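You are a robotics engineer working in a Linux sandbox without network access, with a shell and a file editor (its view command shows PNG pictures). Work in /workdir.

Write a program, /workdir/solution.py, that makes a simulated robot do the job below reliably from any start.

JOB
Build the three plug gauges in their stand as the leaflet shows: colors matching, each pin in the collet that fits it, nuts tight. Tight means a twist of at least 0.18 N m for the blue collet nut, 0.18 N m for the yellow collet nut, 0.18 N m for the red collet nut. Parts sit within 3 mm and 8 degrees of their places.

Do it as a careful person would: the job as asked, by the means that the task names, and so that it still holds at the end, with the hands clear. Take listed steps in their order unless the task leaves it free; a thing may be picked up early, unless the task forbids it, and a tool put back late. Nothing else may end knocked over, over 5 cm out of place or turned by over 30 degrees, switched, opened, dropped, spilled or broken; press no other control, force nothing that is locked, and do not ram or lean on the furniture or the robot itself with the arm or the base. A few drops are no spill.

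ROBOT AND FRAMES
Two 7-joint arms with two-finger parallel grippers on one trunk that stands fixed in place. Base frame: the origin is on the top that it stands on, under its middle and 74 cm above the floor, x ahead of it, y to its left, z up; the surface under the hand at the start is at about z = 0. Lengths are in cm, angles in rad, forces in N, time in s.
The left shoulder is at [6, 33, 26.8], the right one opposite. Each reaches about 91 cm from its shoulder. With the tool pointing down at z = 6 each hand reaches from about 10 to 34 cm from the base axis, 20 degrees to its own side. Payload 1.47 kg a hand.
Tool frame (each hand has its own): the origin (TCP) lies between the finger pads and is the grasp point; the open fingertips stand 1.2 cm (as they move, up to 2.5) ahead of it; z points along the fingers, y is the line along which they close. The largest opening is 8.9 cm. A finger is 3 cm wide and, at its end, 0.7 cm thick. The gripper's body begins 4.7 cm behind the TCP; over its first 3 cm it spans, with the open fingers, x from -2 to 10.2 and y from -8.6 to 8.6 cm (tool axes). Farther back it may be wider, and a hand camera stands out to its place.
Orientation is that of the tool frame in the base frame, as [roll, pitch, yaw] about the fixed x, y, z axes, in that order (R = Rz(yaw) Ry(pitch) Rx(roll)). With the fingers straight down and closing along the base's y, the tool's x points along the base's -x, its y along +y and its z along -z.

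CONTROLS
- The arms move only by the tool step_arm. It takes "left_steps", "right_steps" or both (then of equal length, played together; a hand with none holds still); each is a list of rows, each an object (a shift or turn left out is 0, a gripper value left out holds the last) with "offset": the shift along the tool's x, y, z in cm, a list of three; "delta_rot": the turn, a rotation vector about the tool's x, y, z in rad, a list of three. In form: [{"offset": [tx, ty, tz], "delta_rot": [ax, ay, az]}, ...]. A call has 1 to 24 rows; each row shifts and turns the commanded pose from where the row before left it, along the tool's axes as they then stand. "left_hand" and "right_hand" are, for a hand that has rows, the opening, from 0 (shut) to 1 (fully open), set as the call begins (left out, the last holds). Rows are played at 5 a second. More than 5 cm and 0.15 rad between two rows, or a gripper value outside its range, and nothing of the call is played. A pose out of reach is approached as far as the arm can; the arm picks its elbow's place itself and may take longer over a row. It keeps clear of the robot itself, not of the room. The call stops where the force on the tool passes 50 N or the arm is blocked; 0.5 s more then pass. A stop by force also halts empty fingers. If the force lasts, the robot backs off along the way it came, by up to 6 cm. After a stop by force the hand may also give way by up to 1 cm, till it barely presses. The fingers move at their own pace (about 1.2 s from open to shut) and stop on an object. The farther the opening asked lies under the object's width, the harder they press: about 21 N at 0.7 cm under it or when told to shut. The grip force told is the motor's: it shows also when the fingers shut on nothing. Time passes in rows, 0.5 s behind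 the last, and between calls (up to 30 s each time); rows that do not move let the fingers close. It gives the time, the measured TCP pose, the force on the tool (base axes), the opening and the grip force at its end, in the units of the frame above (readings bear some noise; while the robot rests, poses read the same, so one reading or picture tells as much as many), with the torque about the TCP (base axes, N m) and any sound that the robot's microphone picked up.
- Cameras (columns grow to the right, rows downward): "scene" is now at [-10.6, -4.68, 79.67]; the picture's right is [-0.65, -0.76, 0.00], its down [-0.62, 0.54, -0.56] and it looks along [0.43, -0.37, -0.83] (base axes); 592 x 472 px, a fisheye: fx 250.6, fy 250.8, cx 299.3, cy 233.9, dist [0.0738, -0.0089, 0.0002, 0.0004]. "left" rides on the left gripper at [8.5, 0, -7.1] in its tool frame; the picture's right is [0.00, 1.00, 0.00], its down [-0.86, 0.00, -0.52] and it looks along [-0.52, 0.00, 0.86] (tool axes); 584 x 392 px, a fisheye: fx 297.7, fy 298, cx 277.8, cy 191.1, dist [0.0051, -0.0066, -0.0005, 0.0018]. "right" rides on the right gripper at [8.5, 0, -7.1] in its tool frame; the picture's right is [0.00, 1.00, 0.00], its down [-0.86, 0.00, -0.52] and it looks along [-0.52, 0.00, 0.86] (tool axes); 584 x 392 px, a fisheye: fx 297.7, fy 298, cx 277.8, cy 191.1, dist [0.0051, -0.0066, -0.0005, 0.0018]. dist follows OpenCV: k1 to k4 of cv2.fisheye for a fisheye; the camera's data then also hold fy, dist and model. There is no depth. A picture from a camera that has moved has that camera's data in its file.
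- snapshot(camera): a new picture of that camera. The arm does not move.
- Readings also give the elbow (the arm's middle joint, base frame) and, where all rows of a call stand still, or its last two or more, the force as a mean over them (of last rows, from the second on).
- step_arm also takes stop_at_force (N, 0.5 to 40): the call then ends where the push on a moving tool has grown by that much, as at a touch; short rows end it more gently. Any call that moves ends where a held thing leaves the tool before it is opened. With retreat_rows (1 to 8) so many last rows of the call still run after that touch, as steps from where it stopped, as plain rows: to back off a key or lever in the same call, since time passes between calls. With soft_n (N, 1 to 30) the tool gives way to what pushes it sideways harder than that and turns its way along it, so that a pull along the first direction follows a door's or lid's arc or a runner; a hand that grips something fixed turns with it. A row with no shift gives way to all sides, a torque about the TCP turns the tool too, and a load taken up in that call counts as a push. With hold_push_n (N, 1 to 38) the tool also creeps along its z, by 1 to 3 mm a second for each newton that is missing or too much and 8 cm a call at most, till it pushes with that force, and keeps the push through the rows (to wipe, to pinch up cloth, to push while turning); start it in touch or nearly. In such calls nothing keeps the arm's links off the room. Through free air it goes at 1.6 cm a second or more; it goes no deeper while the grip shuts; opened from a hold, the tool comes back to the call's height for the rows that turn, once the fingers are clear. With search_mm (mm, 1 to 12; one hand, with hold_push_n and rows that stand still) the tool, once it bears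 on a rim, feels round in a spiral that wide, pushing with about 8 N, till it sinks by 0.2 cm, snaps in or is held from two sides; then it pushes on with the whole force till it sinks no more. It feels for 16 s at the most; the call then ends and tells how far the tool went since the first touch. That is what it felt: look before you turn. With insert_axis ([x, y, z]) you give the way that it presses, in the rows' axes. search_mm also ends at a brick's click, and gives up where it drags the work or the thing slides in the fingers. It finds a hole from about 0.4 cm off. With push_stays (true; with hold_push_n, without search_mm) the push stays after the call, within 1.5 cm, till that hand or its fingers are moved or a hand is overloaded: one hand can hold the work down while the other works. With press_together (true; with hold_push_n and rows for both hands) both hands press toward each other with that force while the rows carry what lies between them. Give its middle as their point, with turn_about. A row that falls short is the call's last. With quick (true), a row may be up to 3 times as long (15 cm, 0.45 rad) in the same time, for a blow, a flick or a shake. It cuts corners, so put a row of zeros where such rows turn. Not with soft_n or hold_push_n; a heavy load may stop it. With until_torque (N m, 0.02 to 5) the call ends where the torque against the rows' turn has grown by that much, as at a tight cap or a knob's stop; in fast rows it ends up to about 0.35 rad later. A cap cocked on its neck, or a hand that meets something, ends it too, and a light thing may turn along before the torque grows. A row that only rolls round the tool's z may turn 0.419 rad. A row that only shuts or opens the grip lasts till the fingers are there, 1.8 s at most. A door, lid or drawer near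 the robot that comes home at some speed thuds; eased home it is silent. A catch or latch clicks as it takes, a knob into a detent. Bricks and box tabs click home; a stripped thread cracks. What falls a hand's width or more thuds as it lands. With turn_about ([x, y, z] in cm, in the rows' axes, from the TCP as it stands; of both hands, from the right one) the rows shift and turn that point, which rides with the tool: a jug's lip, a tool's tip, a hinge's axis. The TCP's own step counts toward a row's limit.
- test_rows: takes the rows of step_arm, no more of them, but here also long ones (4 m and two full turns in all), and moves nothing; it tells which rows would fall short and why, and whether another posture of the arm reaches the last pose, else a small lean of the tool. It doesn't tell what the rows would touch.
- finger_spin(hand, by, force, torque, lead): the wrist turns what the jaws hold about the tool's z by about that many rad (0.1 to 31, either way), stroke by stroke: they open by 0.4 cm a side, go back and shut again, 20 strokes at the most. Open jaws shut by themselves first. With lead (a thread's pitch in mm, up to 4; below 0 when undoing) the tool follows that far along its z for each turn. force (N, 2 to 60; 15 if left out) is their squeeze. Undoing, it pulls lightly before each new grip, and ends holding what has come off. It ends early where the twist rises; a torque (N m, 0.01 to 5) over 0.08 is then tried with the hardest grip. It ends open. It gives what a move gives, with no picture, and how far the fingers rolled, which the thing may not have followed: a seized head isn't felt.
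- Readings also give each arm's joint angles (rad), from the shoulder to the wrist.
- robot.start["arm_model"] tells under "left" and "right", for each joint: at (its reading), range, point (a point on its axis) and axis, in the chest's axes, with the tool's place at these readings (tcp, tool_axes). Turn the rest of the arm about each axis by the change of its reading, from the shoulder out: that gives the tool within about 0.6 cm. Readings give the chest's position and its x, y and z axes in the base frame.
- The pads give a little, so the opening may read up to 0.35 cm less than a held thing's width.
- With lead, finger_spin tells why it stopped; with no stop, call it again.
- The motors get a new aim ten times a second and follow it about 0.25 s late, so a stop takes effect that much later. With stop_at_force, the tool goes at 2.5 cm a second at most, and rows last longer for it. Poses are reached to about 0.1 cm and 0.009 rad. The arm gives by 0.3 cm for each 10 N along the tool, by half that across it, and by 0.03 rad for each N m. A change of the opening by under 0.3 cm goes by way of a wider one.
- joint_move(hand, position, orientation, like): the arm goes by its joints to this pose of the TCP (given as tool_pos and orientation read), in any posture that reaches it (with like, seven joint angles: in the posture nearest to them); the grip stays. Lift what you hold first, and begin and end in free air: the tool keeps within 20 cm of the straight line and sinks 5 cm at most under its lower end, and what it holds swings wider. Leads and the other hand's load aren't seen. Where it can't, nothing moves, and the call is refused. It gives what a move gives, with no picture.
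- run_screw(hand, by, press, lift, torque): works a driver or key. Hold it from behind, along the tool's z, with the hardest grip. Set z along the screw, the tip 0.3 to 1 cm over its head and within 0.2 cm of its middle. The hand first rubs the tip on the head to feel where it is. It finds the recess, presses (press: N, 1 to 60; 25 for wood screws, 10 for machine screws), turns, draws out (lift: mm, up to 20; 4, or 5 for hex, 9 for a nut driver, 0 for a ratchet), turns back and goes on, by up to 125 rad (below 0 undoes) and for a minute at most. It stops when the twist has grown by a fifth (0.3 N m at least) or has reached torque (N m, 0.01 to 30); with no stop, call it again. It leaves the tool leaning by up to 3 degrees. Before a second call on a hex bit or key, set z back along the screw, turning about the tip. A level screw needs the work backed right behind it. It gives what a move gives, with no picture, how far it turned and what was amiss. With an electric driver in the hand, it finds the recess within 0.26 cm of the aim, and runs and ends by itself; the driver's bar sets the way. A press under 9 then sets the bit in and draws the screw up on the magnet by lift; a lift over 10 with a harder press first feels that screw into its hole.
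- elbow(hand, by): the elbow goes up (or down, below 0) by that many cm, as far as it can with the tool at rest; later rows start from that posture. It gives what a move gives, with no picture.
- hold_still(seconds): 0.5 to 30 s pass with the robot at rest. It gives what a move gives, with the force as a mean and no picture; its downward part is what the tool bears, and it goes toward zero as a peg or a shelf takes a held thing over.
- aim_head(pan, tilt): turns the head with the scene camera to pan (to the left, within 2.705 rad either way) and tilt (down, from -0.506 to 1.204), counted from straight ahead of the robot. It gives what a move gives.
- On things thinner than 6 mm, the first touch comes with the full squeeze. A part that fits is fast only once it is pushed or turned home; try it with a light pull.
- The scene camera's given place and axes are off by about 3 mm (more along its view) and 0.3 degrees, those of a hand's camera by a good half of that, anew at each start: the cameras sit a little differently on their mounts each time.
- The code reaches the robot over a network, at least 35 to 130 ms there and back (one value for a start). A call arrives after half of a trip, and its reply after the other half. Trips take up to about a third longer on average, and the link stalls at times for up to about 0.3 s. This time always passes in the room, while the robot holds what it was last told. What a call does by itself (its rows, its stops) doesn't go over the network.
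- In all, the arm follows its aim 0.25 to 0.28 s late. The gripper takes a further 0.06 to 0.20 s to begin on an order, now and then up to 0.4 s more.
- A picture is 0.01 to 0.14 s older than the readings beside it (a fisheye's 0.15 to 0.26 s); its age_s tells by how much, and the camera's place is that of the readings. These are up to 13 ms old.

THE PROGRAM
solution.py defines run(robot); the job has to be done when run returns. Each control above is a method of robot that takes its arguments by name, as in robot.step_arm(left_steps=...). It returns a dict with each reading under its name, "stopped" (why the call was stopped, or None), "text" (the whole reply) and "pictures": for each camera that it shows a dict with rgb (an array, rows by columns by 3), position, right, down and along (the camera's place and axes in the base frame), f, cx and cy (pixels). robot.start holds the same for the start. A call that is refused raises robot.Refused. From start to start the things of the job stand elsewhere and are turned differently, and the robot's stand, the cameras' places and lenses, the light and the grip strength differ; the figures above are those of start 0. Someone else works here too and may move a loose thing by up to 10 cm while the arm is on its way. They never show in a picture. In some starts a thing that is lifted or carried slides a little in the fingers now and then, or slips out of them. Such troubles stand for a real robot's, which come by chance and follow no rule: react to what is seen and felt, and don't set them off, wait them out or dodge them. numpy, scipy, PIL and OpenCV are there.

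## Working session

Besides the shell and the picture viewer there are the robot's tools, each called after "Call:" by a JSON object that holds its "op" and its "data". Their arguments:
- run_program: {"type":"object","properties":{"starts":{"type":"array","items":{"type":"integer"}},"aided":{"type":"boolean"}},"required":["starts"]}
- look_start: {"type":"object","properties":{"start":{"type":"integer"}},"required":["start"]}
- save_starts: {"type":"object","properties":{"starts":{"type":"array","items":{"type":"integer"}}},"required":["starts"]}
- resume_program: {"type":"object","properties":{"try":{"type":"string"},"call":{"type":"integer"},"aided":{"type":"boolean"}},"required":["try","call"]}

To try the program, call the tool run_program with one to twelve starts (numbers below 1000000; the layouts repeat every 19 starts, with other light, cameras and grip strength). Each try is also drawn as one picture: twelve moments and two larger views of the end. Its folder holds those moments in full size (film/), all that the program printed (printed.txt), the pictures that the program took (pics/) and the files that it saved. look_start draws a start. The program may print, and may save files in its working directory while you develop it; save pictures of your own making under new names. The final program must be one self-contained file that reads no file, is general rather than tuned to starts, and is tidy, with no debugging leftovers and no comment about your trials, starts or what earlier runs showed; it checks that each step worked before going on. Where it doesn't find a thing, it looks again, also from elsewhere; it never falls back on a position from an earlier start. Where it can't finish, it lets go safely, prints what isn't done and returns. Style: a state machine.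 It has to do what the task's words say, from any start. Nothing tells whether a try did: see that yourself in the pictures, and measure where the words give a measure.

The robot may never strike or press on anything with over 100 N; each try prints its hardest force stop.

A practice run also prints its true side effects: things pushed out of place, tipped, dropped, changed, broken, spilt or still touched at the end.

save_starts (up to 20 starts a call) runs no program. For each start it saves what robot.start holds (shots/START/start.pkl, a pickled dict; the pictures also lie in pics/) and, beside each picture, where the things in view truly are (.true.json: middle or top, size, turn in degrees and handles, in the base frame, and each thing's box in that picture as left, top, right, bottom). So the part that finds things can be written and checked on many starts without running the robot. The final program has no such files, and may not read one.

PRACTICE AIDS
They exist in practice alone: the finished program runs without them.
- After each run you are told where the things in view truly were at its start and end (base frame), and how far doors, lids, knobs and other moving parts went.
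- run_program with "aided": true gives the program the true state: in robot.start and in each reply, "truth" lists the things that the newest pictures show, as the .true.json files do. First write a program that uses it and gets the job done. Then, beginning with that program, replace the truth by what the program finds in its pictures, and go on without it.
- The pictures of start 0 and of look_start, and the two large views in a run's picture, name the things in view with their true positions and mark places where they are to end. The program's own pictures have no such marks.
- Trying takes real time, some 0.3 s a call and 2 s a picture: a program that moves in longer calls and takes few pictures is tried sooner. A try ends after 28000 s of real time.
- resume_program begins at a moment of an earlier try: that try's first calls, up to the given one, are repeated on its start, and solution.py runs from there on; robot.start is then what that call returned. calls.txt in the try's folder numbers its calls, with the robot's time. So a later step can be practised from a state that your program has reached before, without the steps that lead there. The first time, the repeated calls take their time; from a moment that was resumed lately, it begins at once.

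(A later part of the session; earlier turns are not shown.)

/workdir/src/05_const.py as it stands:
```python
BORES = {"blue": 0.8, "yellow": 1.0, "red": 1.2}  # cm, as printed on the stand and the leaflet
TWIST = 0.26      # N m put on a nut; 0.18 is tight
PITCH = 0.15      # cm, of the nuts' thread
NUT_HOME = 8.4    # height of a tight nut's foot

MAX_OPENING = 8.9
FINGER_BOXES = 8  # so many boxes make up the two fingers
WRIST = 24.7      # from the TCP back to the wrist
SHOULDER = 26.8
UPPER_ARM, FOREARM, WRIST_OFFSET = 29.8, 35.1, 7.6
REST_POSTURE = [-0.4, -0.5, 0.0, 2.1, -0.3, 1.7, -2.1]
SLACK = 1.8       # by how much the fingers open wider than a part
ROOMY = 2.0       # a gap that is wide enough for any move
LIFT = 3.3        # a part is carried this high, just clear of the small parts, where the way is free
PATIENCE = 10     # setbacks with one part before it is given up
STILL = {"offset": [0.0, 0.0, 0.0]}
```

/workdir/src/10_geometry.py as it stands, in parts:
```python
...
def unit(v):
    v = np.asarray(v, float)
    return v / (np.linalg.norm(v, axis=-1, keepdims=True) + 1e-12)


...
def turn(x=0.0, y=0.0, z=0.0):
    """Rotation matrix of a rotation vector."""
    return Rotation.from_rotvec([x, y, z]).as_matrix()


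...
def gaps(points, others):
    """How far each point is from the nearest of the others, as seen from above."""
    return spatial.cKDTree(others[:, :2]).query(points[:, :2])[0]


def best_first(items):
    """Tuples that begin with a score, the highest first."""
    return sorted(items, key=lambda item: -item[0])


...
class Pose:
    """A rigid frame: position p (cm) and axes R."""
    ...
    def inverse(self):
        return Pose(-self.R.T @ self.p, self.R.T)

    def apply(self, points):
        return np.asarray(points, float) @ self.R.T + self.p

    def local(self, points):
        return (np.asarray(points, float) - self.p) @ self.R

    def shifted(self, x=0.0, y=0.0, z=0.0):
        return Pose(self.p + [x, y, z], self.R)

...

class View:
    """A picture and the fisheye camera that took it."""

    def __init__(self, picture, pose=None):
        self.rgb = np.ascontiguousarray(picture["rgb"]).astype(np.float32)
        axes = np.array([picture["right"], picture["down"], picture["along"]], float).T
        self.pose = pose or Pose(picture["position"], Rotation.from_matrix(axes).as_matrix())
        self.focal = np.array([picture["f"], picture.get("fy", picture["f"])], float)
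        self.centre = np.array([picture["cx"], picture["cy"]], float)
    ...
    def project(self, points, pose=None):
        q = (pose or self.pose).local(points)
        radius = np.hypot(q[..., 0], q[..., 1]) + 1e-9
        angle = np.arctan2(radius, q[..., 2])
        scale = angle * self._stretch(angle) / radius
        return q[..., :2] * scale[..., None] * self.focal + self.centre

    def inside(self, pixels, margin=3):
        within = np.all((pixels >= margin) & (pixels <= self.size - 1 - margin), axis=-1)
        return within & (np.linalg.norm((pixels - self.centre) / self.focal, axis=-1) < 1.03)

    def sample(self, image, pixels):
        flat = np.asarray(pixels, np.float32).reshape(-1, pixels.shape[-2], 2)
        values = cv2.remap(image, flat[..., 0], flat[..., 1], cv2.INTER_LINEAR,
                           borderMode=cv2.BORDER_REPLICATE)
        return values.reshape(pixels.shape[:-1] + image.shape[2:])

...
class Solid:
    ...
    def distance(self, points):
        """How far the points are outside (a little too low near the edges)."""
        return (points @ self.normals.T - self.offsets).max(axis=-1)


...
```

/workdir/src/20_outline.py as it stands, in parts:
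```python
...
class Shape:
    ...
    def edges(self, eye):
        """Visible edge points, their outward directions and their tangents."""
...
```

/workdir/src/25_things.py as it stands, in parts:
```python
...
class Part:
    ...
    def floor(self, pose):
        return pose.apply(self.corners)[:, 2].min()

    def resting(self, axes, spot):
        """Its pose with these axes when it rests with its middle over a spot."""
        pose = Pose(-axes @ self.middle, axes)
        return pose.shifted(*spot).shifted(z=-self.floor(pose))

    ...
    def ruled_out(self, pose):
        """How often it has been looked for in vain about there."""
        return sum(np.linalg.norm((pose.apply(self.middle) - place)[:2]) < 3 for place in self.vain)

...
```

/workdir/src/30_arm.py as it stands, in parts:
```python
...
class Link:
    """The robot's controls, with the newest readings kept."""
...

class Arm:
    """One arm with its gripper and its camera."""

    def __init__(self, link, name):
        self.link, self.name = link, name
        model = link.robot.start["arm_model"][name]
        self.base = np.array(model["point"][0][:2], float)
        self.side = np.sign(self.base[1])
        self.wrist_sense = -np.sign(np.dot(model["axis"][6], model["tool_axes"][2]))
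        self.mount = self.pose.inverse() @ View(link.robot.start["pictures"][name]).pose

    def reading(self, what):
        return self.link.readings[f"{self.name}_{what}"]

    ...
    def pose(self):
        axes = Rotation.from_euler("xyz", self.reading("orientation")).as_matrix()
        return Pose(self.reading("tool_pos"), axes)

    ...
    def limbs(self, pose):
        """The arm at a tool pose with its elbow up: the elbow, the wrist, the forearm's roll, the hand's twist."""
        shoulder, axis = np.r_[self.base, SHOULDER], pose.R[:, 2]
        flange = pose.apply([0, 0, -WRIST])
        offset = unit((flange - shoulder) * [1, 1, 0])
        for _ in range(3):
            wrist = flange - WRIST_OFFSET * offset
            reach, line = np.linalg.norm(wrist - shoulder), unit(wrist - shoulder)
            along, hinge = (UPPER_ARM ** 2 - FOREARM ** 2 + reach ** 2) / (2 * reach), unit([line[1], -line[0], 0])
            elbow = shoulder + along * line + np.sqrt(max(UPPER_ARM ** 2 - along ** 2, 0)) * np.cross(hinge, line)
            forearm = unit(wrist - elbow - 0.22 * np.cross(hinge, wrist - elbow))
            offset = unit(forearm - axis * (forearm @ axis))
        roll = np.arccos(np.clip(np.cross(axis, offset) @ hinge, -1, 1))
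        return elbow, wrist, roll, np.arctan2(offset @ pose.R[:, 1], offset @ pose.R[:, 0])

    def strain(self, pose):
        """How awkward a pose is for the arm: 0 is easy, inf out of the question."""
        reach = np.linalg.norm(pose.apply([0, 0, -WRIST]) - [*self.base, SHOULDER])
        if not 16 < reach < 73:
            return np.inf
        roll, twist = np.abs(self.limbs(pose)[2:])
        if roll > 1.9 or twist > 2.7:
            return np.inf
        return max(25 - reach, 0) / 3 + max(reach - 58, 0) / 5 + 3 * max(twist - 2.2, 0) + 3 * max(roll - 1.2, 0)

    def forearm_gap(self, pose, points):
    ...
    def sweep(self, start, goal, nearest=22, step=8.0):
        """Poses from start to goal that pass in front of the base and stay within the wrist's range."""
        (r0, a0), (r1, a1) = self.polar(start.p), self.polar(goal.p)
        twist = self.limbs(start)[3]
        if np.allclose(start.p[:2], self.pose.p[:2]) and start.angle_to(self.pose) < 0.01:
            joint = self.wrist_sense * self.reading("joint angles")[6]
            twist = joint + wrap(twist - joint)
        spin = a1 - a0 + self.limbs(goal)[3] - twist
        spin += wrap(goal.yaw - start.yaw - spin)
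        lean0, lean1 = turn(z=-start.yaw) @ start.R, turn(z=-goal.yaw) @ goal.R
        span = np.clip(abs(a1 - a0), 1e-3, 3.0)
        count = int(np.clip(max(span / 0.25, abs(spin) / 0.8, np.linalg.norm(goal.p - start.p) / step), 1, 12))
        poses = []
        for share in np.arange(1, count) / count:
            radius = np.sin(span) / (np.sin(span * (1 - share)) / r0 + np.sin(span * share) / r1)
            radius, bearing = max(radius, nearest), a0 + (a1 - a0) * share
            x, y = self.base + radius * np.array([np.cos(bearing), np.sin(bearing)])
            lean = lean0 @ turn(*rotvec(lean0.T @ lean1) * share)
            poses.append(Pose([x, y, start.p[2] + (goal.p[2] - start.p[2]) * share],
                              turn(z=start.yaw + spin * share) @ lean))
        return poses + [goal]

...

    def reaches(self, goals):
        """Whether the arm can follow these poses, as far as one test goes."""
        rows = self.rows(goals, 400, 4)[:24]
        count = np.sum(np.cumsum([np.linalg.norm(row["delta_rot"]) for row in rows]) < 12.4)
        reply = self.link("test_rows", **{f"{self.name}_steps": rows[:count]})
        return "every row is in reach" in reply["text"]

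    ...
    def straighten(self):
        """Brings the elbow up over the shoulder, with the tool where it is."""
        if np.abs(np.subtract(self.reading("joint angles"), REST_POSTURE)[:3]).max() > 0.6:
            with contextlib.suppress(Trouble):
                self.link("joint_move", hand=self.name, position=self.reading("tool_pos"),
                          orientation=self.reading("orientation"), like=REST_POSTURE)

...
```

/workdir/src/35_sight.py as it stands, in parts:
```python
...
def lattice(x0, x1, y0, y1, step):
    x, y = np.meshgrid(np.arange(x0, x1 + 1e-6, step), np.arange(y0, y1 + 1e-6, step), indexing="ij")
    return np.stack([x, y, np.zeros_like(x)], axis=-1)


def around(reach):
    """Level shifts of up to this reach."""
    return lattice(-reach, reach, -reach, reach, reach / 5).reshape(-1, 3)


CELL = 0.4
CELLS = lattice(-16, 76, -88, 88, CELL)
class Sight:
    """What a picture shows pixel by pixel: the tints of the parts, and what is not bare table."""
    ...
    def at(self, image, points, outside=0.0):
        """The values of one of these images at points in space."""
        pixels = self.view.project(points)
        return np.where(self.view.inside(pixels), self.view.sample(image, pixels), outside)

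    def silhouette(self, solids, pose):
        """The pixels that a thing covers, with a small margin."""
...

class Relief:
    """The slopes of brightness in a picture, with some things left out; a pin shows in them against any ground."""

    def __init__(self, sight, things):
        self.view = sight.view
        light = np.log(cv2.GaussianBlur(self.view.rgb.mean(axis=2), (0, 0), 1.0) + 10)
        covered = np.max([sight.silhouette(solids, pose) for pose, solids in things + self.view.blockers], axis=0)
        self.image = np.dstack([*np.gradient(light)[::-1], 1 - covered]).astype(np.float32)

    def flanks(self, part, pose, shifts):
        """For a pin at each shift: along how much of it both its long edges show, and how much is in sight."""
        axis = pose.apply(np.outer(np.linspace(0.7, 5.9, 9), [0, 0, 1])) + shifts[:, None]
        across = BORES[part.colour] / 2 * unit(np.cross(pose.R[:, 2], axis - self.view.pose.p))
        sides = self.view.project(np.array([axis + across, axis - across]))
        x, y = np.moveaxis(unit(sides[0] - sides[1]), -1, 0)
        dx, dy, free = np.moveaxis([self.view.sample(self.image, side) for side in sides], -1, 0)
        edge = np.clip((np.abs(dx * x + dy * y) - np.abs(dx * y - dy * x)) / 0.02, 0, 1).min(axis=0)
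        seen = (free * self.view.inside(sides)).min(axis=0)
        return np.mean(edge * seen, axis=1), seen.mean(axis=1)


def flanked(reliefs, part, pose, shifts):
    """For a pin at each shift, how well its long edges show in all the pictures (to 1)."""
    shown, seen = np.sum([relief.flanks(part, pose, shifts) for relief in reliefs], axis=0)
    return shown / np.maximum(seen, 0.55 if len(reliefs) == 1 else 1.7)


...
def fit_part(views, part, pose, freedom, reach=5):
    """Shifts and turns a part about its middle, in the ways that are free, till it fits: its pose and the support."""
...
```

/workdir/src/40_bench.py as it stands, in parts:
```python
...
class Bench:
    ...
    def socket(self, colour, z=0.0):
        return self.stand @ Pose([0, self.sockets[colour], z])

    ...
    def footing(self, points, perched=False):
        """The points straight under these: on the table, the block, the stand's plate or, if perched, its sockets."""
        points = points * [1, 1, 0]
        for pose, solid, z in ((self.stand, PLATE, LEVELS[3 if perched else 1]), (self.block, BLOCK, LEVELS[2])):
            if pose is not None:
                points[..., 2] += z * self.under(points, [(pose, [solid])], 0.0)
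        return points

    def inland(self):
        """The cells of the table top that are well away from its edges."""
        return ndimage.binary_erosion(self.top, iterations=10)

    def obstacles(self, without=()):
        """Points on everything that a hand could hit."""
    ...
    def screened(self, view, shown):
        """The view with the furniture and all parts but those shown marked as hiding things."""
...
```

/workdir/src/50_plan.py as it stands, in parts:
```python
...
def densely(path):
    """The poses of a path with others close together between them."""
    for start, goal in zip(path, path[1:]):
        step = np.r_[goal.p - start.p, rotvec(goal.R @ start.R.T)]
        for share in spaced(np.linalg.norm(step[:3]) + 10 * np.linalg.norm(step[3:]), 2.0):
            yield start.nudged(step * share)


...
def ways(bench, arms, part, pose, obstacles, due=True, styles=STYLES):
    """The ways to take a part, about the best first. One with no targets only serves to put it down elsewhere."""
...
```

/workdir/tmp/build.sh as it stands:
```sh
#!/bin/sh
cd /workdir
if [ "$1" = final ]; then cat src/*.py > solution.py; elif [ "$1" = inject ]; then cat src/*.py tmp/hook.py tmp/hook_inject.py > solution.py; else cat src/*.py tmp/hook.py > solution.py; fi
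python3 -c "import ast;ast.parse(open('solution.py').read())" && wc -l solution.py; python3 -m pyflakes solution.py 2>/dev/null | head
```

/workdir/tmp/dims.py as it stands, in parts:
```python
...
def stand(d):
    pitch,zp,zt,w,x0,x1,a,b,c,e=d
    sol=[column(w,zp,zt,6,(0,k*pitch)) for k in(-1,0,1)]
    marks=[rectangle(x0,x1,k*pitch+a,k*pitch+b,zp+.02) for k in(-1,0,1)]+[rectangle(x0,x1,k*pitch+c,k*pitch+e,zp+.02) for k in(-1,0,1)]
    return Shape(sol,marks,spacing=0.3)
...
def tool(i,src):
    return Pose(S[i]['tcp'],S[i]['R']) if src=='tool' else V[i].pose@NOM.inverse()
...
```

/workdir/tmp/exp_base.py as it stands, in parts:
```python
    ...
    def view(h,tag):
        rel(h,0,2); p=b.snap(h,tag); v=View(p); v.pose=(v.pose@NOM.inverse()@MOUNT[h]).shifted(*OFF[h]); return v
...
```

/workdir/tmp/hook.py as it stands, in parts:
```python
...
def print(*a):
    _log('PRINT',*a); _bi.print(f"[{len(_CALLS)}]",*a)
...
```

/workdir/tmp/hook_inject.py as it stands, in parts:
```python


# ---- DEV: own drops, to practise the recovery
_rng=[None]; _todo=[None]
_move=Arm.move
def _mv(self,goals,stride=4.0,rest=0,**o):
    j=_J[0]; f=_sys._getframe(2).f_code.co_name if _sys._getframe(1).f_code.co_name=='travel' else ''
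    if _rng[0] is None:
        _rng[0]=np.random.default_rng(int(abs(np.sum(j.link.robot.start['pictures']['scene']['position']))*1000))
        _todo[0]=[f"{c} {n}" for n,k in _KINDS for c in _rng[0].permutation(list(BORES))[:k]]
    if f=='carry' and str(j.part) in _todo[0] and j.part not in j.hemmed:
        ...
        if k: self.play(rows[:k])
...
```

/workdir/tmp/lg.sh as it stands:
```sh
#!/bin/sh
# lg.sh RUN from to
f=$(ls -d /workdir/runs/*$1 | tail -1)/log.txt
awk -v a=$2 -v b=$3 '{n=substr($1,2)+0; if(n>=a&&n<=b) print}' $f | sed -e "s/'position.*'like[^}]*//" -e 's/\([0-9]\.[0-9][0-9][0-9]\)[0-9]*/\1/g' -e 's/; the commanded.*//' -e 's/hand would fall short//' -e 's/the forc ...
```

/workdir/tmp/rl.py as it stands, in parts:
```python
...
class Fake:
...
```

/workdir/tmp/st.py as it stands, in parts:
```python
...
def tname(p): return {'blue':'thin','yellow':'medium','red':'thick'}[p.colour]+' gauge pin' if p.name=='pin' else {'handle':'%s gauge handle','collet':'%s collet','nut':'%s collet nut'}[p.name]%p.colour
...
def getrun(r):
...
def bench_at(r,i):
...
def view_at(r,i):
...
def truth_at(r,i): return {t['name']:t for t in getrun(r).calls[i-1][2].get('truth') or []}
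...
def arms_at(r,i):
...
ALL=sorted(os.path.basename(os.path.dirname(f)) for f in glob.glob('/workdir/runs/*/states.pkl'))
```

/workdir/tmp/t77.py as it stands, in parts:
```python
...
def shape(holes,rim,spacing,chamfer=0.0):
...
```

```bash
cd /workdir && cp -r src old/src_v6 && python3 - <<'E'
import re
p='src/30_arm.py'; s=open(p).read()
s=s.replace('''class Arm:
    """One arm with its gripper and its camera."""
''','''Limbs = collections.namedtuple("Limbs", "elbow wrist roll bend twist")


class Arm:
    """One arm with its gripper and its camera."""
''')
s=s.replace('''"""The arm at a tool pose with its elbow up: the elbow, the wrist, the forearm's roll, the hand's twist."""''',
'''"""The arm at a tool pose with its elbow up: two joints, the forearm's roll, the hand's bend and twist."""''')
s=s.replace('''        return elbow, wrist, roll, np.arctan2(offset @ pose.R[:, 1], offset @ pose.R[:, 0])
''','''        bend = np.arctan2(np.cross(axis, forearm) @ hinge, axis @ forearm)
        return Limbs(elbow, wrist, roll, bend, np.arctan2(offset @ pose.R[:, 1], offset @ pose.R[:, 0]))
''')
s=s.replace('''        roll, twist = np.abs(self.limbs(pose)[2:])
        if roll > 1.9 or twist > 2.7:
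            return np.inf
        return max(25 - reach, 0) / 3 + max(reach - 58, 0) / 5 + 3 * max(twist - 2.2, 0) + 3 * max(roll - 1.2, 0)
''','''        roll, bend, twist = self.limbs(pose)[2:]
        if bend < LEAST_BEND + 0.05 or abs(twist) > 2.7:
            return np.inf
        excess = [25 - reach, reach - 58, abs(twist) - 2.2, roll - 1.2, 0.3 - bend]
        return np.maximum(excess, 0) @ [0.33, 0.2, 3, 3, 10]
''')
s=s.replace("self.limbs(start)[3]","self.limbs(start).twist").replace("self.limbs(goal)[3]","self.limbs(goal).twist")
s=s.replace('''    def reaches(self, goals):
        """Whether the arm can follow these poses, as far as one test goes."""
''','''    def reaches(self, goals):
        """Whether the arm can follow these poses without bending its hand over backwards, as far as one test goes."""
        bends = [self.limbs(pose).bend for pose in densely([self.pose, *goals])]
        if min(bends) < min(LEAST_BEND, bends[0] - 0.05):
            return False
''')
open(p,'w').write(s)
p='src/05_const.py'; s=open(p).read()
s=s.replace('''REST_POSTURE''','''LEAST_BEND = 0.1  # of the hand from the forearm; any straighter, and the wrist may turn over
REST_POSTURE''')
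open(p,'w').write(s)
p='src/50_plan.py'; s=open(p).read()
m=re.search(r'def densely\(path\):.*?\n\n\n',s,re.S); blk=m.group(0); s=s.replace(blk,''); open(p,'w').write(s)
p='src/10_geometry.py'; s=open(p).read()
s=s.replace('class View:',blk+'class View:'); open(p,'w').write(s)
E
grep -n "limbs" src/*.py; cat tmp/st.py; cat tmp/t61.py; cat tmp/t53.py; cat tmp/t51.py
```

```text
src/30_arm.py:75:    def limbs(self, pose):
src/30_arm.py:96:        roll, bend, twist = self.limbs(pose)[2:]
src/30_arm.py:104:        elbow, wrist = self.limbs(pose)[:2]
src/30_arm.py:118:        twist = self.limbs(start).twist
src/30_arm.py:122:        spin = a1 - a0 + self.limbs(goal).twist - twist
src/30_arm.py:150:        bends = [self.limbs(pose).bend for pose in densely([self.pose, *goals])]
exec(open('/workdir/tmp/rl.py').read().split("if __name__")[0])
def tname(p): return {'blue':'thin','yellow':'medium','red':'thick'}[p.colour]+' gauge pin' if p.name=='pin' else {'handle':'%s gauge handle','collet':'%s collet','nut':'%s collet nut'}[p.name]%p.colour
_RS={}
def getrun(r):
    if r not in _RS: R=Run(r); R.states=pickle.load(open(R.dir+'/states.pkl','rb')); _RS[r]=R
    return _RS[r]
def PP(a): return None if a is None else Pose(*a)
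def bench_at(r,i):
    S=getrun(r).states[i]; b=Bench([np.array([6.,33]),np.array([6.,-33])])
    for k in('stand','block','leaflet'): setattr(b,k,PP(S[k]))
    for k in('sockets','holes','clutter','top'): setattr(b,k,copy.copy(S[k]))
    for p,(q,s,h,d) in zip(b.parts,S['parts']): p.pose,p.seated,p.held,p.doubtful=PP(q),s,h,d
    return b,next((p for p in b.parts if str(p)==S['part']),None)
def view_at(r,i):
    R=getrun(r); S=R.states[i]; n=R.calls[i-1][1]['camera']; rd=S['readings']; pic=R.reply(i)['pictures'][n]
    if n=='scene': return View(pic)
    tool=Pose(rd[n+'_tool_pos'],Rotation.from_euler('xyz',rd[n+'_orientation']).as_matrix())
    v=View(pic,tool@PP(S['mounts'][n])); v.tool=tool; v.opening=rd[n+'_opening']
    fingers = hand_boxes(rd[n+'_opening'])[:9] + [-0.1, 0.1, -0.03, 0.03, -0.1, 0.1]
    v.blockers=[(v.tool,[box(*l) for l in fingers])]
    return v
def truth_at(r,i): return {t['name']:t for t in getrun(r).calls[i-1][2].get('truth') or []}
def shots(r,*names): return [i for i,S in getrun(r).states.items() if any(n in S['stack'] for n in names)]
def arms_at(r,i):
    R=getrun(r); link=Link(Fake(R)); arms=[Arm(link,n) for n in('left','right')]; link.readings=R.states[i]['readings']
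    for a in arms: a.mount=PP(R.states[i]['mounts'][a.name])
    return arms
ALL=sorted(os.path.basename(os.path.dirname(f)) for f in glob.glob('/workdir/runs/*/states.pkl'))
exec(open('/workdir/tmp/st.py').read())
import time
C=[('020_start70',733,0),('020_start70',772,1),('020_start60',1025,0),('020_start60',1066,1),('020_start72',1031,0),('020_start72',1100,1),('020_start60',374,0),('019_start60',1870,1),('020_start72',228,1)]
for r,i,sb in C[int(sys.argv[1])::2]:
    i=min(s for s in getrun(r).states if s>=i)
    b,p=bench_at(r,i); arms=arms_at(r,i); p.setbacks=sb+1; t0=time.time(); print(r,i,p,p.pose.apply(p.middle).round(1),round(p.pose.R[2,2],2))
    seen=set()
    for w in ways(b,arms,p,p.pose,b.obstacles(without=[p])):
        hold=w.pose.inverse()@w.tool; k=(w.arm.name,round(w.tool.lean,2))
        if k in seen: continue
        seen.add(k); sd=set_downs(b,w.arm,p,hold,resting_leans(p,hold))[:1]
        print(f'   {w.cost:.1f}',w.arm.name,f'lean {w.tool.lean:.2f} hold',hold.p.round(1),round(hold.lean,2),len(w.targets),[(round(c,1),t.apply(p.middle).round(1).tolist(),round((t@hold).lean,2),round(p.floor(t),2),round(np.degrees(np.arccos(t.R[2,2])))) for c,t in sd],f'{time.time()-t0:.0f}s')
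        if len(seen)>2: break
src=open('/workdir/tmp/t47.py').read()
exec(src.split("def sides")[0]); exec("def groups"+src.split("def groups")[1].split("if __name__")[0])
for r in ALL[int(sys.argv[1])::2]:
    if not r.startswith(('018','019')): continue
    done=[]
    for c,g in groups(r):
        b,part=bench_at(r,g[-1]); T=[truth_at(r,i).get(tname(part)) for i in g]; t=next((t for t in T if t),None)
        near=t is not None and np.abs(np.array(t['centre'][:2])-c).max()<9
        key=(tuple(np.round(c/3)),t and tuple(t['centre']))
        if key in done or len(g)<2: continue
        done.append(key)
        S=[Sight(view_at(r,i)) for i in g]; t0=time.time()
        ok=b.find_pin(S,part,np.r_[c,0]); e=np.linalg.norm(part.pose.apply(part.middle)-t['centre']) if t and ok else 99
        if near or ok: print(r[-2:],g[0],len(g),'NEAR %3d z%.1f'%(t['tilt'],t['centre'][2]) if near else '             ',ok,f'e {e:.1f}',part.pose.apply(part.middle).round(1) if ok else '',f'{time.time()-t0:.0f}s',flush=True)
exec(open('/workdir/tmp/st.py').read())
# flank score of loose pins at their true/believed pose in locate shots, and beside it
for r in ALL:
    if not r.startswith(('018','019')): continue
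    for i in shots(r,'locate'):
        b,p=bench_at(r,i)
        if p.name!='pin' or b.in_block(p) or p.pose is None: continue
        t=truth_at(r,i).get(tname(p)); S=[Sight(view_at(r,i))]
        e=np.linalg.norm(p.pose.apply(p.middle)-t['centre']) if t else 99
        R=b.reliefs(S,p); U=b.unexplained(S,[q for q in b.parts if q.seated])
        f=flanked(R,p,p.pose,around(.4)).max(); off=[flanked(R,p,p.pose.shifted(*d),around(.4)).max() for d in ((2,2,0),(-2,2,0),(2,-2,0),(-2,-2,0))]
        sc=rate(U,p,p.pose,around(1.0)); q=p.pose; su=b.refine(S[0],p); e2=np.linalg.norm(p.pose.apply(p.middle)-t['centre']) if t else 99
        print(r[-2:],i,'UP' if standing(q) else '  ',t and t['tilt'],f'e {e:.1f} flank {f:.2f} off',np.round(off,2),f'rate {sc[0]:.2f} {sc[1]:.2f} refine {su:.2f} e {e2:.1f}')
```

```bash
cd /workdir && tmp/build.sh && cat > tmp/t82.py <<'E'
exec(open('/workdir/tmp/st.py').read())
rows=[]
for r in ALL:
    if not r.startswith(('020','021','023')): continue
    R=getrun(r); link=Link(Fake(R)); arms=[Arm(link,n) for n in('left','right')]
    last={}
    for i,c in enumerate(R.calls):
        rep=c[2]
        if not isinstance(rep,dict) or 'left_tool_pos' not in rep: continue
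        link.readings=rep
        for a in arms:
            k=tuple(np.round(a.pose.p))
            if last.get(a.name)==k: continue
            last[a.name]=k
            rows.append((r,i+1,a.name,a.limbs(a.pose).bend,a.reading('joint angles')[5],a.pose.lean,a.pose.p[2]))
b=np.array([x[3] for x in rows]); j=np.array([x[4] for x in rows])
print(len(rows),'bend<0.3',(b<0.3).sum(),'bend<0.15',(b<.15).sum(),'bend<0.1',(b<.1).sum(),'j6<0.1',(j<.1).sum(),'j6<0.1 and bend>=.1',((j<.1)&(b>=.1)).sum())
seen=set()
for x in rows:
    if x[3]<0.15 and (x[0],x[1]//40) not in seen and len(seen)<25:
        seen.add((x[0],x[1]//40)); print(x[0],x[1],x[2],*np.round(x[3:],2))
E
python3 tmp/t82.py; (python3 tmp/t61.py 0 > tmp/o0.txt & python3 tmp/t61.py 1 > tmp/o1.txt; wait); cat tmp/o0.txt tmp/o1.txt
```

```text
2032 solution.py
8942 bend<0.3 59 bend<0.15 30 bend<0.1 26 j6<0.1 4 j6<0.1 and bend>=.1 2
020_start60 1038 left -0.07 0.94 1.02 7.26
020_start60 1040 left -0.08 1.04 1.08 3.57
020_start64 277 left 0.07 0.38 -0.5 3.01
020_start70 746 right -0.03 0.23 1.08 7.21
020_start73 205 right 0.15 0.15 0.25 4.64
020_start73 704 right 0.09 0.15 0.25 2.93
021_start81 634 left 0.12 0.36 -0.25 3.05
021_start81 926 right -0.02 1.1 1.0 7.67
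021_start86 1143 left 0.08 0.24 1.0 6.62
023_start117 457 right 0.15 -1.44 1.11 7.04
023_start117 488 right -0.56 -1.02 1.12 8.6
020_start70 733 blue nut [48.3  7.   1.1] -1.0
   50.7 left lean -0.50 hold [ 1.6 -0.4 -0.8] 2.64 0 [(np.float64(21.7), [40.0, 2.0, 1.6], np.float64(1.07), np.float64(0.0), 90)] 12s
   51.4 right lean -0.50 hold [ 1.6  0.  -0.8] 2.64 0 [(np.float64(24.2), [40.0, 10.0, 1.6], np.float64(1.07), np.float64(0.0), 90)] 13s
   52.5 left lean 1.00 hold [ 1.4 -1.4 -0.5] -2.14 0 [(np.float64(16.0), [40.0, 2.0, 1.6], np.float64(-0.57), np.float64(0.0), 90)] 14s
020_start60 1025 red nut [27.2 -7.9  1.1] -1.0
   48.4 right lean -0.50 hold [-1.6  0.  -0.8] 2.64 0 [(np.float64(22.1), [36.0, 0.0, 1.6], np.float64(1.07), np.float64(0.0), 90)] 15s
   50.6 left lean 1.00 hold [-1.4  1.4 -0.5] -2.14 0 [(np.float64(16.8), [36.0, 0.0, 1.6], np.float64(-0.57), np.float64(0.0), 90)] 16s
   52.6 left lean -0.50 hold [-1.6  0.  -0.8] 2.64 0 [(np.float64(24.5), [36.0, -8.0, 1.6], np.float64(1.07), np.float64(0.0), 90)] 16s
020_start72 1031 yellow collet [23.  19.9  1.4] -1.0
   58.9 right lean 0.75 hold [-0.5 -0.3 -0.1] -2.39 0 [(np.float64(33.4), [24.0, 24.0, 2.1], np.float64(-0.6), np.float64(0.8), 103)] 18s
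   60.5 right lean 0.00 hold [ 1.  -0.   0.2] -3.14 0 [(np.float64(35.1), [38.0, 10.0, 1.5], np.float64(1.15), np.float64(0.0), 114)] 18s
   61.0 right lean 1.00 hold [-1.  -0.6  0.1] -2.14 0 [(np.float64(31.4), [24.0, 24.0, 1.9], np.float64(-0.6), np.float64(0.91), 88)] 19s
020_start60 374 blue collet [30.1  6.4  1. ] 0.12
   35.4 right lean 0.00 hold [0.  1.7 1.6] 0.0 0 [(np.float64(12.2), [24.0, 20.0, 1.0], np.float64(0.0), np.float64(0.0), 83)] 3s
   35.9 left lean 0.00 hold [0.  1.7 1.6] -0.0 0 [(np.float64(13.2), [24.0, 20.0, 1.0], np.float64(-0.0), np.float64(0.0), 83)] 3s
   36.9 right lean 0.25 hold [0.6 1.9 1.7] 0.25 0 [(np.float64(12.2), [24.0, 20.0, 1.0], np.float64(-0.0), np.float64(0.0), 83)] 4s
020_start72 228 red handle [ 9.7 -3.8  1.2] 0.0
   20.3 left lean -0.25 hold [0.  1.7 6.1] 1.32 1 [(np.float64(20.1), [36.0, 22.0, 1.2], np.float64(-0.25), np.float64(0.04), 90)] 2s
   41.6 left lean -0.50 hold [0.  1.8 5.5] 1.07 0 [(np.float64(14.2), [12.0, -16.0, 4.1], np.float64(1.07), np.float64(-0.0), 0)] 3s
   42.4 right lean -0.25 hold [1.1 0.7 4.1] 0.55 0 [(np.float64(18.8), [38.0, -18.0, 1.3], np.float64(0.0), np.float64(0.0), 90)] 4s
020_start70 772 blue nut [27.  33.1  1.1] -1.0
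   50.8 right lean 1.00 hold [-1.4 -1.4 -0.5] -2.14 0 [(np.float64(19.9), [34.0, 30.0, 1.6], np.float64(-0.57), np.float64(0.0), 90)] 16s
   53.2 left lean -0.50 hold [-1.6  0.  -0.8] 2.64 0 [(np.float64(27.3), [40.0, 2.0, 1.6], np.float64(1.07), np.float64(0.0), 90)] 17s
   57.3 right lean -0.50 hold [ 1.2 -1.2 -0.8] 2.64 0 [(np.float64(30.0), [40.0, 2.0, 1.6], np.float64(1.07), np.float64(0.0), 90)] 17s
020_start60 1066 red nut [ 20.5 -44.9   1.1] -1.0
   52.0 left lean 1.00 hold [-1.4  1.4 -0.5] -2.14 0 [(np.float64(23.2), [36.0, 0.0, 1.6], np.float64(-0.57), np.float64(0.0), 90)] 10s
   54.0 right lean -0.50 hold [-1.6  0.  -0.8] 2.64 0 [(np.float64(28.5), [36.0, 0.0, 1.6], np.float64(1.07), np.float64(0.0), 90)] 11s
   67.1 left lean -0.50 hold [-0.8  1.4 -0.8] 2.64 0 [(np.float64(30.6), [36.0, -8.0, 1.6], np.float64(1.07), np.float64(0.0), 90)] 11s
020_start72 1100 yellow collet [24.1 26.1  1.4] -1.0
   62.3 right lean 0.75 hold [-0.4 -0.4 -0.1] -2.39 0 [(np.float64(37.4), [32.0, 24.0, 2.1], np.float64(-0.6), np.float64(0.79), 103)] 16s
   65.3 right lean 1.00 hold [-0.8 -0.8  0.1] -2.14 0 [(np.float64(35.4), [32.0, 24.0, 1.9], np.float64(-0.6), np.float64(0.91), 88)] 16s/workdir/tmp/t61.py:12: RuntimeWarning: invalid value encountered in arccos
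  print(f'   {w.cost:.1f}',w.arm.name,f'lean {w.tool.lean:.2f} hold',hold.p.round(1),round(hold.lean,2),len(w.targets),[(round(c,1),t.apply(p.middle).round(1).tolist(),round((t@hold).lean,2),round(p.floor(t),2),round(np.degrees(np.arccos(t.R[2,2])))) for c,t in sd],f'{time.time()-t0:.0f}s')
Traceback (most recent call last):
  File "/workdir/tmp/t61.py", line 12, in <module>
    print(f'   {w.cost:.1f}',w.arm.name,f'lean {w.tool.lean:.2f} hold',hold.p.round(1),round(hold.lean,2),len(w.targets),[(round(c,1),t.apply(p.middle).round(1).tolist(),round((t@hold).lean,2),round(p.floor(t),2),round(np.degrees(np.arccos(t.R[2,2])))) for c,t in sd],f'{time.time()-t0:.0f}s')
                                                                                                                                                                                                                     ~~~~~^^^^^^^^^^^^^^^^^^^^^^^^^^^^^^^^^
ValueError: cannot convert float NaN to integer
```

```bash
cd /workdir && cat > tmp/t83.py <<'E'
exec(open('/workdir/tmp/st.py').read())
r='023_start116'
ims=[]
for i in (399,403,408):
    v=view_at(r,i); b,p=bench_at(r,i); t=truth_at(r,i).get(tname(p)); print(i,p,t and {k:t[k] for k in t if k in('centre','tilt','turn','axis','handles','size')})
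    c=v.project(np.array([27.1,-19.9,4.2])).astype(int)
    im=np.pad(v.rgb.astype(np.uint8),((100,100),(100,100),(0,0)))[c[1]:c[1]+200,c[0]:c[0]+200]
    ims.append(cv2.resize(im,None,fx=2.5,fy=2.5,interpolation=cv2.INTER_CUBIC))
cv2.imwrite('tmp/v.png',np.hstack(ims)[...,::-1])
print(b.stand.p,b.stand.yaw,[b.socket(c).p for c in BORES])
E
python3 tmp/t83.py
```

```text
399 yellow pin {'centre': [27.1, -19.9, 4.2], 'size': [1.0, 1.0, 6.4], 'tilt': 29}
403 yellow pin {'centre': [27.1, -19.9, 4.2], 'size': [1.0, 1.0, 6.4], 'tilt': 29}
408 yellow pin {'centre': [27.1, -19.9, 4.2], 'size': [1.0, 1.0, 6.4], 'tilt': 29}
[ 26.508 -15.004   0.   ] -0.0020943567755668546 [array([26.525, -7.004,  0.   ]), array([ 26.508, -15.004,   0.   ]), array([ 26.492, -23.004,   0.   ])]
```

View /workdir/tmp/v.png

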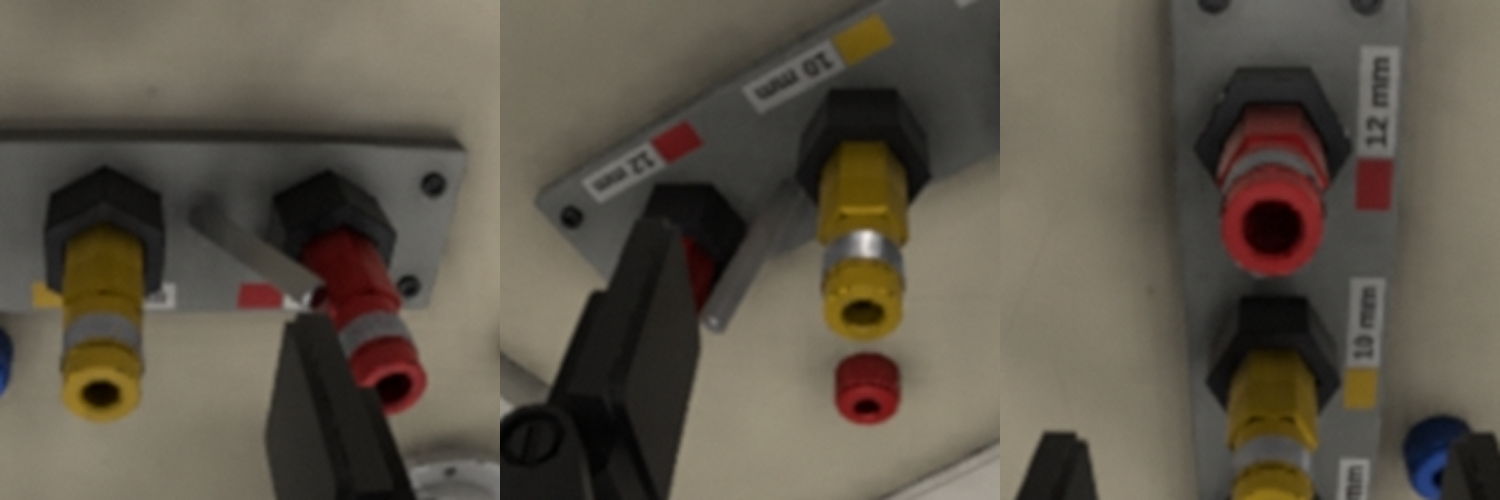

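```bash
cd /workdir && python3 - <<'E'
import re
p='src/40_bench.py'; s=open(p).read()
m=re.search(r'    def find_pin\(self.*?\n        return False\n',s,re.S)
new='''    def pin_rests(self, part, place):
        """How a pin can stand, lean on something or lie on steel near a place: poses, each with its shifts."""
        grid, corner = 0.2, place * [1, 1, 0] - [17, 17, 0]
        free = np.ones((171, 171, 60), bool)
        cells = np.round((self.obstacles(without=[part]) - corner) / grid).astype(int)
        free[tuple(cells[np.all((cells >= 0) & (cells < free.shape), axis=1)].T)] = False
        room = ndimage.distance_transform_edt(free, grid) - BORES[part.colour] / 2
        spots = self.footing(place + lattice(-10, 10, -10, 10, 0.15).reshape(-1, 3))
        spots = spots[(gaps(spots, CELLS[self.inland()]) < CELL) & (gaps(spots, self.clutter) > 2.5)]
        for tilt in np.linspace(0, np.pi / 2, 15):
            for yaw in np.linspace(0, 2 * np.pi, 1 + int(64 * np.sin(tilt)), endpoint=False):
                pose = Pose(R=turn(z=yaw) @ turn(y=tilt))
                pose = pose.shifted(*pose.R[:, 2] * [-0.7, -0.7, 0] - [0, 0, part.floor(pose)])
                axis = pose.apply(np.outer(np.linspace(0.7, 6.1, 8), [0, 0, 1])) - corner
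                clear = room[tuple(np.round((axis[:, None] + spots) / grid).astype(int).transpose(2, 0, 1))]
                possible = (clear.min(axis=0) > -0.15) & ((clear[4:].min(axis=0) < 0.25) | (tilt == 0))
                if possible.any():
                    yield pose, spots[possible]

    def find_pin(self, sights, part, place):
        """Looks near a place for a pin of which only the edges tell; tells whether there is one."""
        reliefs, found = self.reliefs(sights, part), []
        for pose, shifts in self.pin_rests(part, place):
            scores = flanked(reliefs, part, pose, shifts)
            found.append((scores.max() - 0.1 * (0.1 < pose.R[2, 2] < 1), pose.shifted(*shifts[scores.argmax()])))
        views = [self.screened(sight.view, [part]) for sight in sights]
        for score, pose in best_first(found)[:5]:
            leaning = 0.1 < pose.R[2, 2] < 1
            pose, support = fit_part(views, part, pose, [1, 1, 0, leaning, leaning, 1], 3)
            print("   cand", round(score, 2), round(support, 2), pose.apply(part.middle).round(1), pose.R[:, 2].round(2))
            if score + support - 0.3 * part.ruled_out(pose) > 1.2:
                part.pose, part.doubtful = pose, False
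                return True
        return False
'''
s=s.replace(m.group(0),new); open(p,'w').write(s)
E
tmp/build.sh; cat > tmp/t84.py <<'E'
exec(open('/workdir/tmp/st.py').read())
import time
r='023_start116'
b,p=bench_at(r,408); arms=arms_at(r,408); S=[Sight(view_at(r,i)) for i in (399,403,408)]; t0=time.time()
print(b.find_pin(S,p,b.socket('yellow').p), time.time()-t0)
if p.pose is not None:
    pickle.dump((p.pose.p,p.pose.R),open('tmp/pin116.pkl','wb'))
    t0=time.time()
    for k,w in enumerate(ways(b,arms,p,p.pose,b.obstacles(without=[p]))):
        hold=w.pose.inverse()@w.tool
        print(f'   {w.cost:.1f}',w.arm.name,f'lean {w.tool.lean:.2f} yaw {w.tool.yaw:.2f} hold',hold.p.round(1),round(hold.lean,2),len(w.targets),f'{time.time()-t0:.0f}s')
        if k>4: break
    print('done',time.time()-t0)
E
python3 tmp/t84.py
```

```text
2047 solution.py
   cand 0.82 0.21 [ 30.2 -23.8   0.5] [-0.17 -0.98  0.  ]
   cand 0.82 0.25 [ 30.1 -23.3   0.5] [-0.12 -0.99  0.  ]
   cand 0.8 0.21 [ 30.4 -17.6   1.2] [-0.1   0.97  0.22]
   cand 0.77 0.39 [ 30.  -23.8   0.9] [ 0.02 -1.    0.09]
   cand 0.77 0.22 [30.4 -7.1  0.5] [-0.15  0.99  0.  ]
False 8.391610860824585
```

```bash
cd /workdir && cat > tmp/t85.py <<'E'
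exec(open('/workdir/tmp/st.py').read())
import time
r='023_start116'
b,p=bench_at(r,408); arms=arms_at(r,408); S=[Sight(view_at(r,i)) for i in (399,403,408)]; t0=time.time()
R=b.reliefs(S,p); found=[]; n=0
for pose,shifts in b.pin_rests(p,b.socket('yellow').p):
    n+=len(shifts)
    k=np.linalg.norm(pose.apply(p.middle)+shifts-[27.1,-19.9,4.2],axis=1)<0.5
    if k.any():
        sc=flanked(R,p,pose,shifts[k]); found.append((sc.max(),pose.shifted(*shifts[k][sc.argmax()])))
print(n)
views=[b.screened(s.view,[p]) for s in S]
for sc,pose in best_first(found)[:4]:
    q,su=fit_part(views,p,pose,[1,1,0,1,1,1],3)
    ax=q.apply(np.outer(np.linspace(.7,5.9,9),[0,0,1]))
    print(round(sc,2),round(su,2),q.apply(p.middle).round(1),q.R[:,2].round(2),flanked(R,p,q,around(.1)).max().round(2),[np.round(x.flanks(p,q,np.zeros((1,3))),2).ravel().tolist() for x in R])
    print([s.at(s.strange,ax).round(1).tolist() for s in S][:2])
pickle.dump((q.p,q.R),open('tmp/pin116.pkl','wb'))
p.pose=q
t0=time.time()
for k,w in enumerate(ways(b,arms,p,p.pose,b.obstacles(without=[p]))):
    hold=w.pose.inverse()@w.tool
    print(f'   {w.cost:.1f}',w.arm.name,f'lean {w.tool.lean:.2f} yaw {w.tool.yaw:.2f} hold',hold.p.round(1),round(hold.lean,2),len(w.targets),f'{time.time()-t0:.0f}s')
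    if k>4: break
print('done',time.time()-t0)
E
python3 tmp/t85.py
```

```text
558547
0.36 0.35 [ 27.  -19.8   3.8] [-0.19 -0.69  0.7 ] 0.3 [[0.15, 0.45], [0.13, 0.33], [0.0, 0.11]]
[[1.0, 1.0, 1.0, 1.0, 1.0, 1.0, 0.30000001192092896, 0.0, 1.0], [1.0, 1.0, 1.0, 1.0, 1.0, 1.0, 1.0, 1.0, 1.0]]
0.33 0.38 [ 27.2 -19.6   4. ] [-0.11 -0.63  0.77] 0.2 [[0.24, 0.56], [0.05, 0.33], [0.0, 0.11]]
[[1.0, 1.0, 1.0, 1.0, 1.0, 1.0, 0.5, 0.20000000298023224, 1.0], [1.0, 1.0, 1.0, 1.0, 1.0, 1.0, 1.0, 1.0, 1.0]]
0.25 0.27 [ 27.1 -19.7   4. ] [-0.19 -0.64  0.75] 0.31 [[0.19, 0.45], [0.07, 0.34], [0.05, 0.11]]
[[1.0, 1.0, 1.0, 1.0, 1.0, 1.0, 0.20000000298023224, 0.10000000149011612, 1.0], [1.0, 1.0, 1.0, 1.0, 1.0, 1.0, 1.0, 1.0, 1.0]]
0.23 0.15 [ 26.7 -19.8   4. ] [-0.3  -0.56  0.77] 0.3 [[0.29, 0.44], [0.11, 0.33], [0.0, 0.0]]
[[1.0, 1.0, 1.0, 1.0, 1.0, 0.8999999761581421, 1.0, 1.0, 1.0], [1.0, 1.0, 1.0, 1.0, 1.0, 1.0, 1.0, 1.0, 1.0]]
   6.1 right lean 0.00 yaw 1.59 hold [-1.2  0.6  6.3] 0.62 4 14s
   6.4 right lean -0.25 yaw 1.59 hold [-0.9  0.8  6.5] 0.37 4 14s
   6.4 right lean 0.25 yaw -1.55 hold [-0.9  0.8  6.5] -0.37 4 14s
   6.7 left lean 0.00 yaw 1.59 hold [-1.2  0.6  6.3] 0.62 4 14s
   7.3 right lean 0.00 yaw -1.55 hold [-1.2  0.6  6.3] -0.62 4 15s
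   7.4 right lean 0.00 yaw 1.59 hold [-1.9  0.1  5.8] 0.62 4 15s
done 15.143267631530762
```

```bash
cd /workdir && cat > tmp/t86.py <<'E'
exec(open('/workdir/tmp/st.py').read())
r='023_start116'
b,p=bench_at(r,408); S=[Sight(view_at(r,i)) for i in (399,403,408)]
R=b.reliefs(S,p); R0=[Relief(s,[]) for s in S]
found=[]
for yaw in np.arange(-2.4,-0.8,0.05):
    pose=p.resting(turn(z=yaw)@turn(y=np.radians(29)),np.array([27.1,-19.9,1.2]))
    sh=around(0.3); sc=flanked(R0[:2],p,pose,sh); found.append((sc.max(),pose.shifted(*sh[sc.argmax()])))
sc,q=best_first(found)[0]
print(sc,q.apply(p.middle).round(2),q.R[:,2].round(2))
for RR in (R0,R): print([np.round(x.flanks(p,q,np.zeros((1,3))),2).ravel().tolist() for x in RR])
views=[b.screened(s.view,[p]) for s in S]
q2,su=fit_part(views,p,q,[1,1,0,1,1,1],3); print(su,q2.apply(p.middle).round(2),q2.R[:,2].round(2))
ims=[]
for s in S:
    v=s.view; c=v.project(np.array([27.1,-19.9,4.2])).astype(int)
    im=np.pad(np.clip(v.rgb*1.5,0,255).astype(np.uint8),((100,100),(100,100),(0,0)))[c[1]+50:c[1]+150,c[0]+50:c[0]+150]
    im=cv2.resize(im,None,fx=5,fy=5,interpolation=cv2.INTER_CUBIC)
    pts=p.shape.edges(q.local(v.pose.p))[0][::3]
    for x in (v.project(q.apply(pts))-c+50.5)*5: cv2.circle(im,tuple(x.astype(int)),1,(0,255,0),-1)
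    ims.append(im)
cv2.imwrite('tmp/v.png',np.hstack(ims)[...,::-1])
pickle.dump((q.p,q.R),open('tmp/pin116.pkl','wb'))
E
python3 tmp/t86.py; tmp/lg.sh 023_start116 375 400
```

```text
0.7344050614479666 [ 27.04 -20.02   4.22] [ 0.08 -0.48  0.87]
[[0.62, 0.78], [0.63, 0.89], [0.14, 1.0]]
[[0.32, 0.44], [0.07, 0.22], [0.0, 0.0]]
0.7870955436460434 [ 27.11 -19.89   4.22] [ 0.06 -0.49  0.87]
[395] EXAMINE yellow pin right t=534.7
[397]    step_arm {'right_hand': 0.674} [31.39, -15.09, 17.03] F [-0.1, -0.3, 0.6] o 5.96 0.2  
[399]    true [27.1, -19.9, 4.2] 3.0 tilt 29 
```

View /workdir/tmp/v.png

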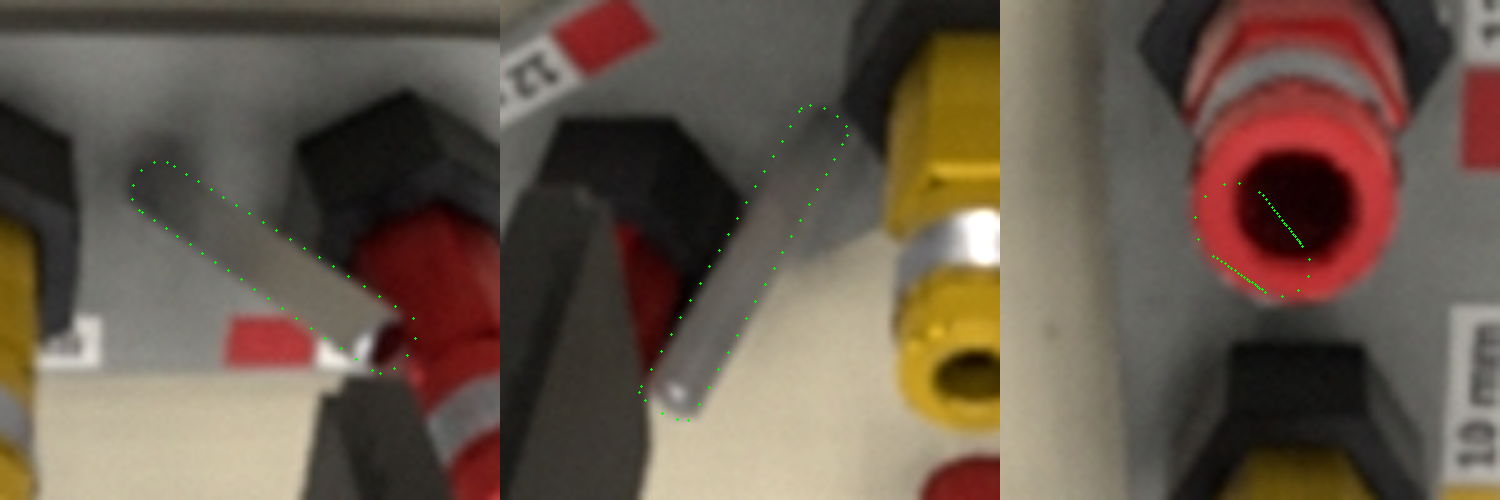

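```bash
cd /workdir && python3 - <<'E'
import re
p='src/35_sight.py'; s=open(p).read()
m=re.search(r'class Relief:.*?\n\n\ndef flanked',s,re.S)
new='''class Relief:
    """The slopes of brightness in a picture, and how far off the known things are; a pin shows against any ground."""

    def __init__(self, sight, things):
        self.view = sight.view
        light = np.log(cv2.GaussianBlur(self.view.rgb.mean(axis=2), (0, 0), 1.0) + 10)
        depth = np.full(light.shape, 200.0)
        for pose, solids in things + self.view.blockers:
            for solid in solids:
                nearest = solid.distance(pose.local(self.view.pose.p))
                depth = np.where(sight.silhouette([solid], pose), np.minimum(depth, nearest + 2.5), depth)
        self.image = np.dstack([*np.gradient(light)[::-1], depth]).astype(np.float32)

    def flanks(self, part, pose, shifts):
        """For a pin at each shift: along how much of it both its long edges show, and how much is in sight."""
        axis = pose.apply(np.outer(np.linspace(0.7, 5.9, 9), [0, 0, 1])) + shifts[:, None]
        across = BORES[part.colour] / 2 * unit(np.cross(pose.R[:, 2], axis - self.view.pose.p))
        sides = self.view.project(np.array([axis + across, axis - across]))
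        x, y = np.moveaxis(unit(sides[0] - sides[1]), -1, 0)
        dx, dy, depth = np.moveaxis([self.view.sample(self.image, side) for side in sides], -1, 0)
        edge = np.clip((np.abs(dx * x + dy * y) - np.abs(dx * y - dy * x)) / 0.02, 0, 1).min(axis=0)
        seen = np.all(self.view.inside(sides) & (depth > np.linalg.norm(axis - self.view.pose.p, axis=-1)), axis=0)
        return np.mean(edge * seen, axis=1), seen.mean(axis=1)


def flanked'''
s=s.replace(m.group(0),new)
s=s.replace('''                nearest = solid.distance(pose.local(self.view.pose.p))
                depth = np.where(sight.silhouette([solid], pose), np.minimum(depth, nearest + 2.5), depth)
''','''                away = np.linalg.norm(pose.apply(solid.corners.mean(axis=0)) - self.view.pose.p)
                depth = np.where(sight.silhouette([solid], pose), np.minimum(depth, away), depth)
''')
open(p,'w').write(s)
E
tmp/build.sh; python3 tmp/t86.py; cat tmp/t47.py | sed -n '/def groups/,/if __name__/p'
```

```text
2051 solution.py
0.7344050614479666 [ 27.04 -20.02   4.22] [ 0.08 -0.48  0.87]
[[0.62, 0.78], [0.63, 0.89], [0.14, 1.0]]
[[0.62, 0.78], [0.63, 0.89], [0.0, 0.0]]
0.7870955436460434 [ 27.11 -19.89   4.22] [ 0.06 -0.49  0.87]
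def groups(r):
    I=shots(r,'examine'); G=[]
    S=getrun(r).states
    for i in I:
        if 'pin' not in (S[i]['part'] or ''): continue
        v=view_at(r,i); c=v.tool.apply([-5,0,0])[:2]
        if G and i-G[-1][1][-1]<9 and np.linalg.norm(G[-1][0]-c)<8 and len(G[-1][1])<3: G[-1][1].append(i)
        else: G.append((c,[i]))
    return G
if __name__=='__main__':
```

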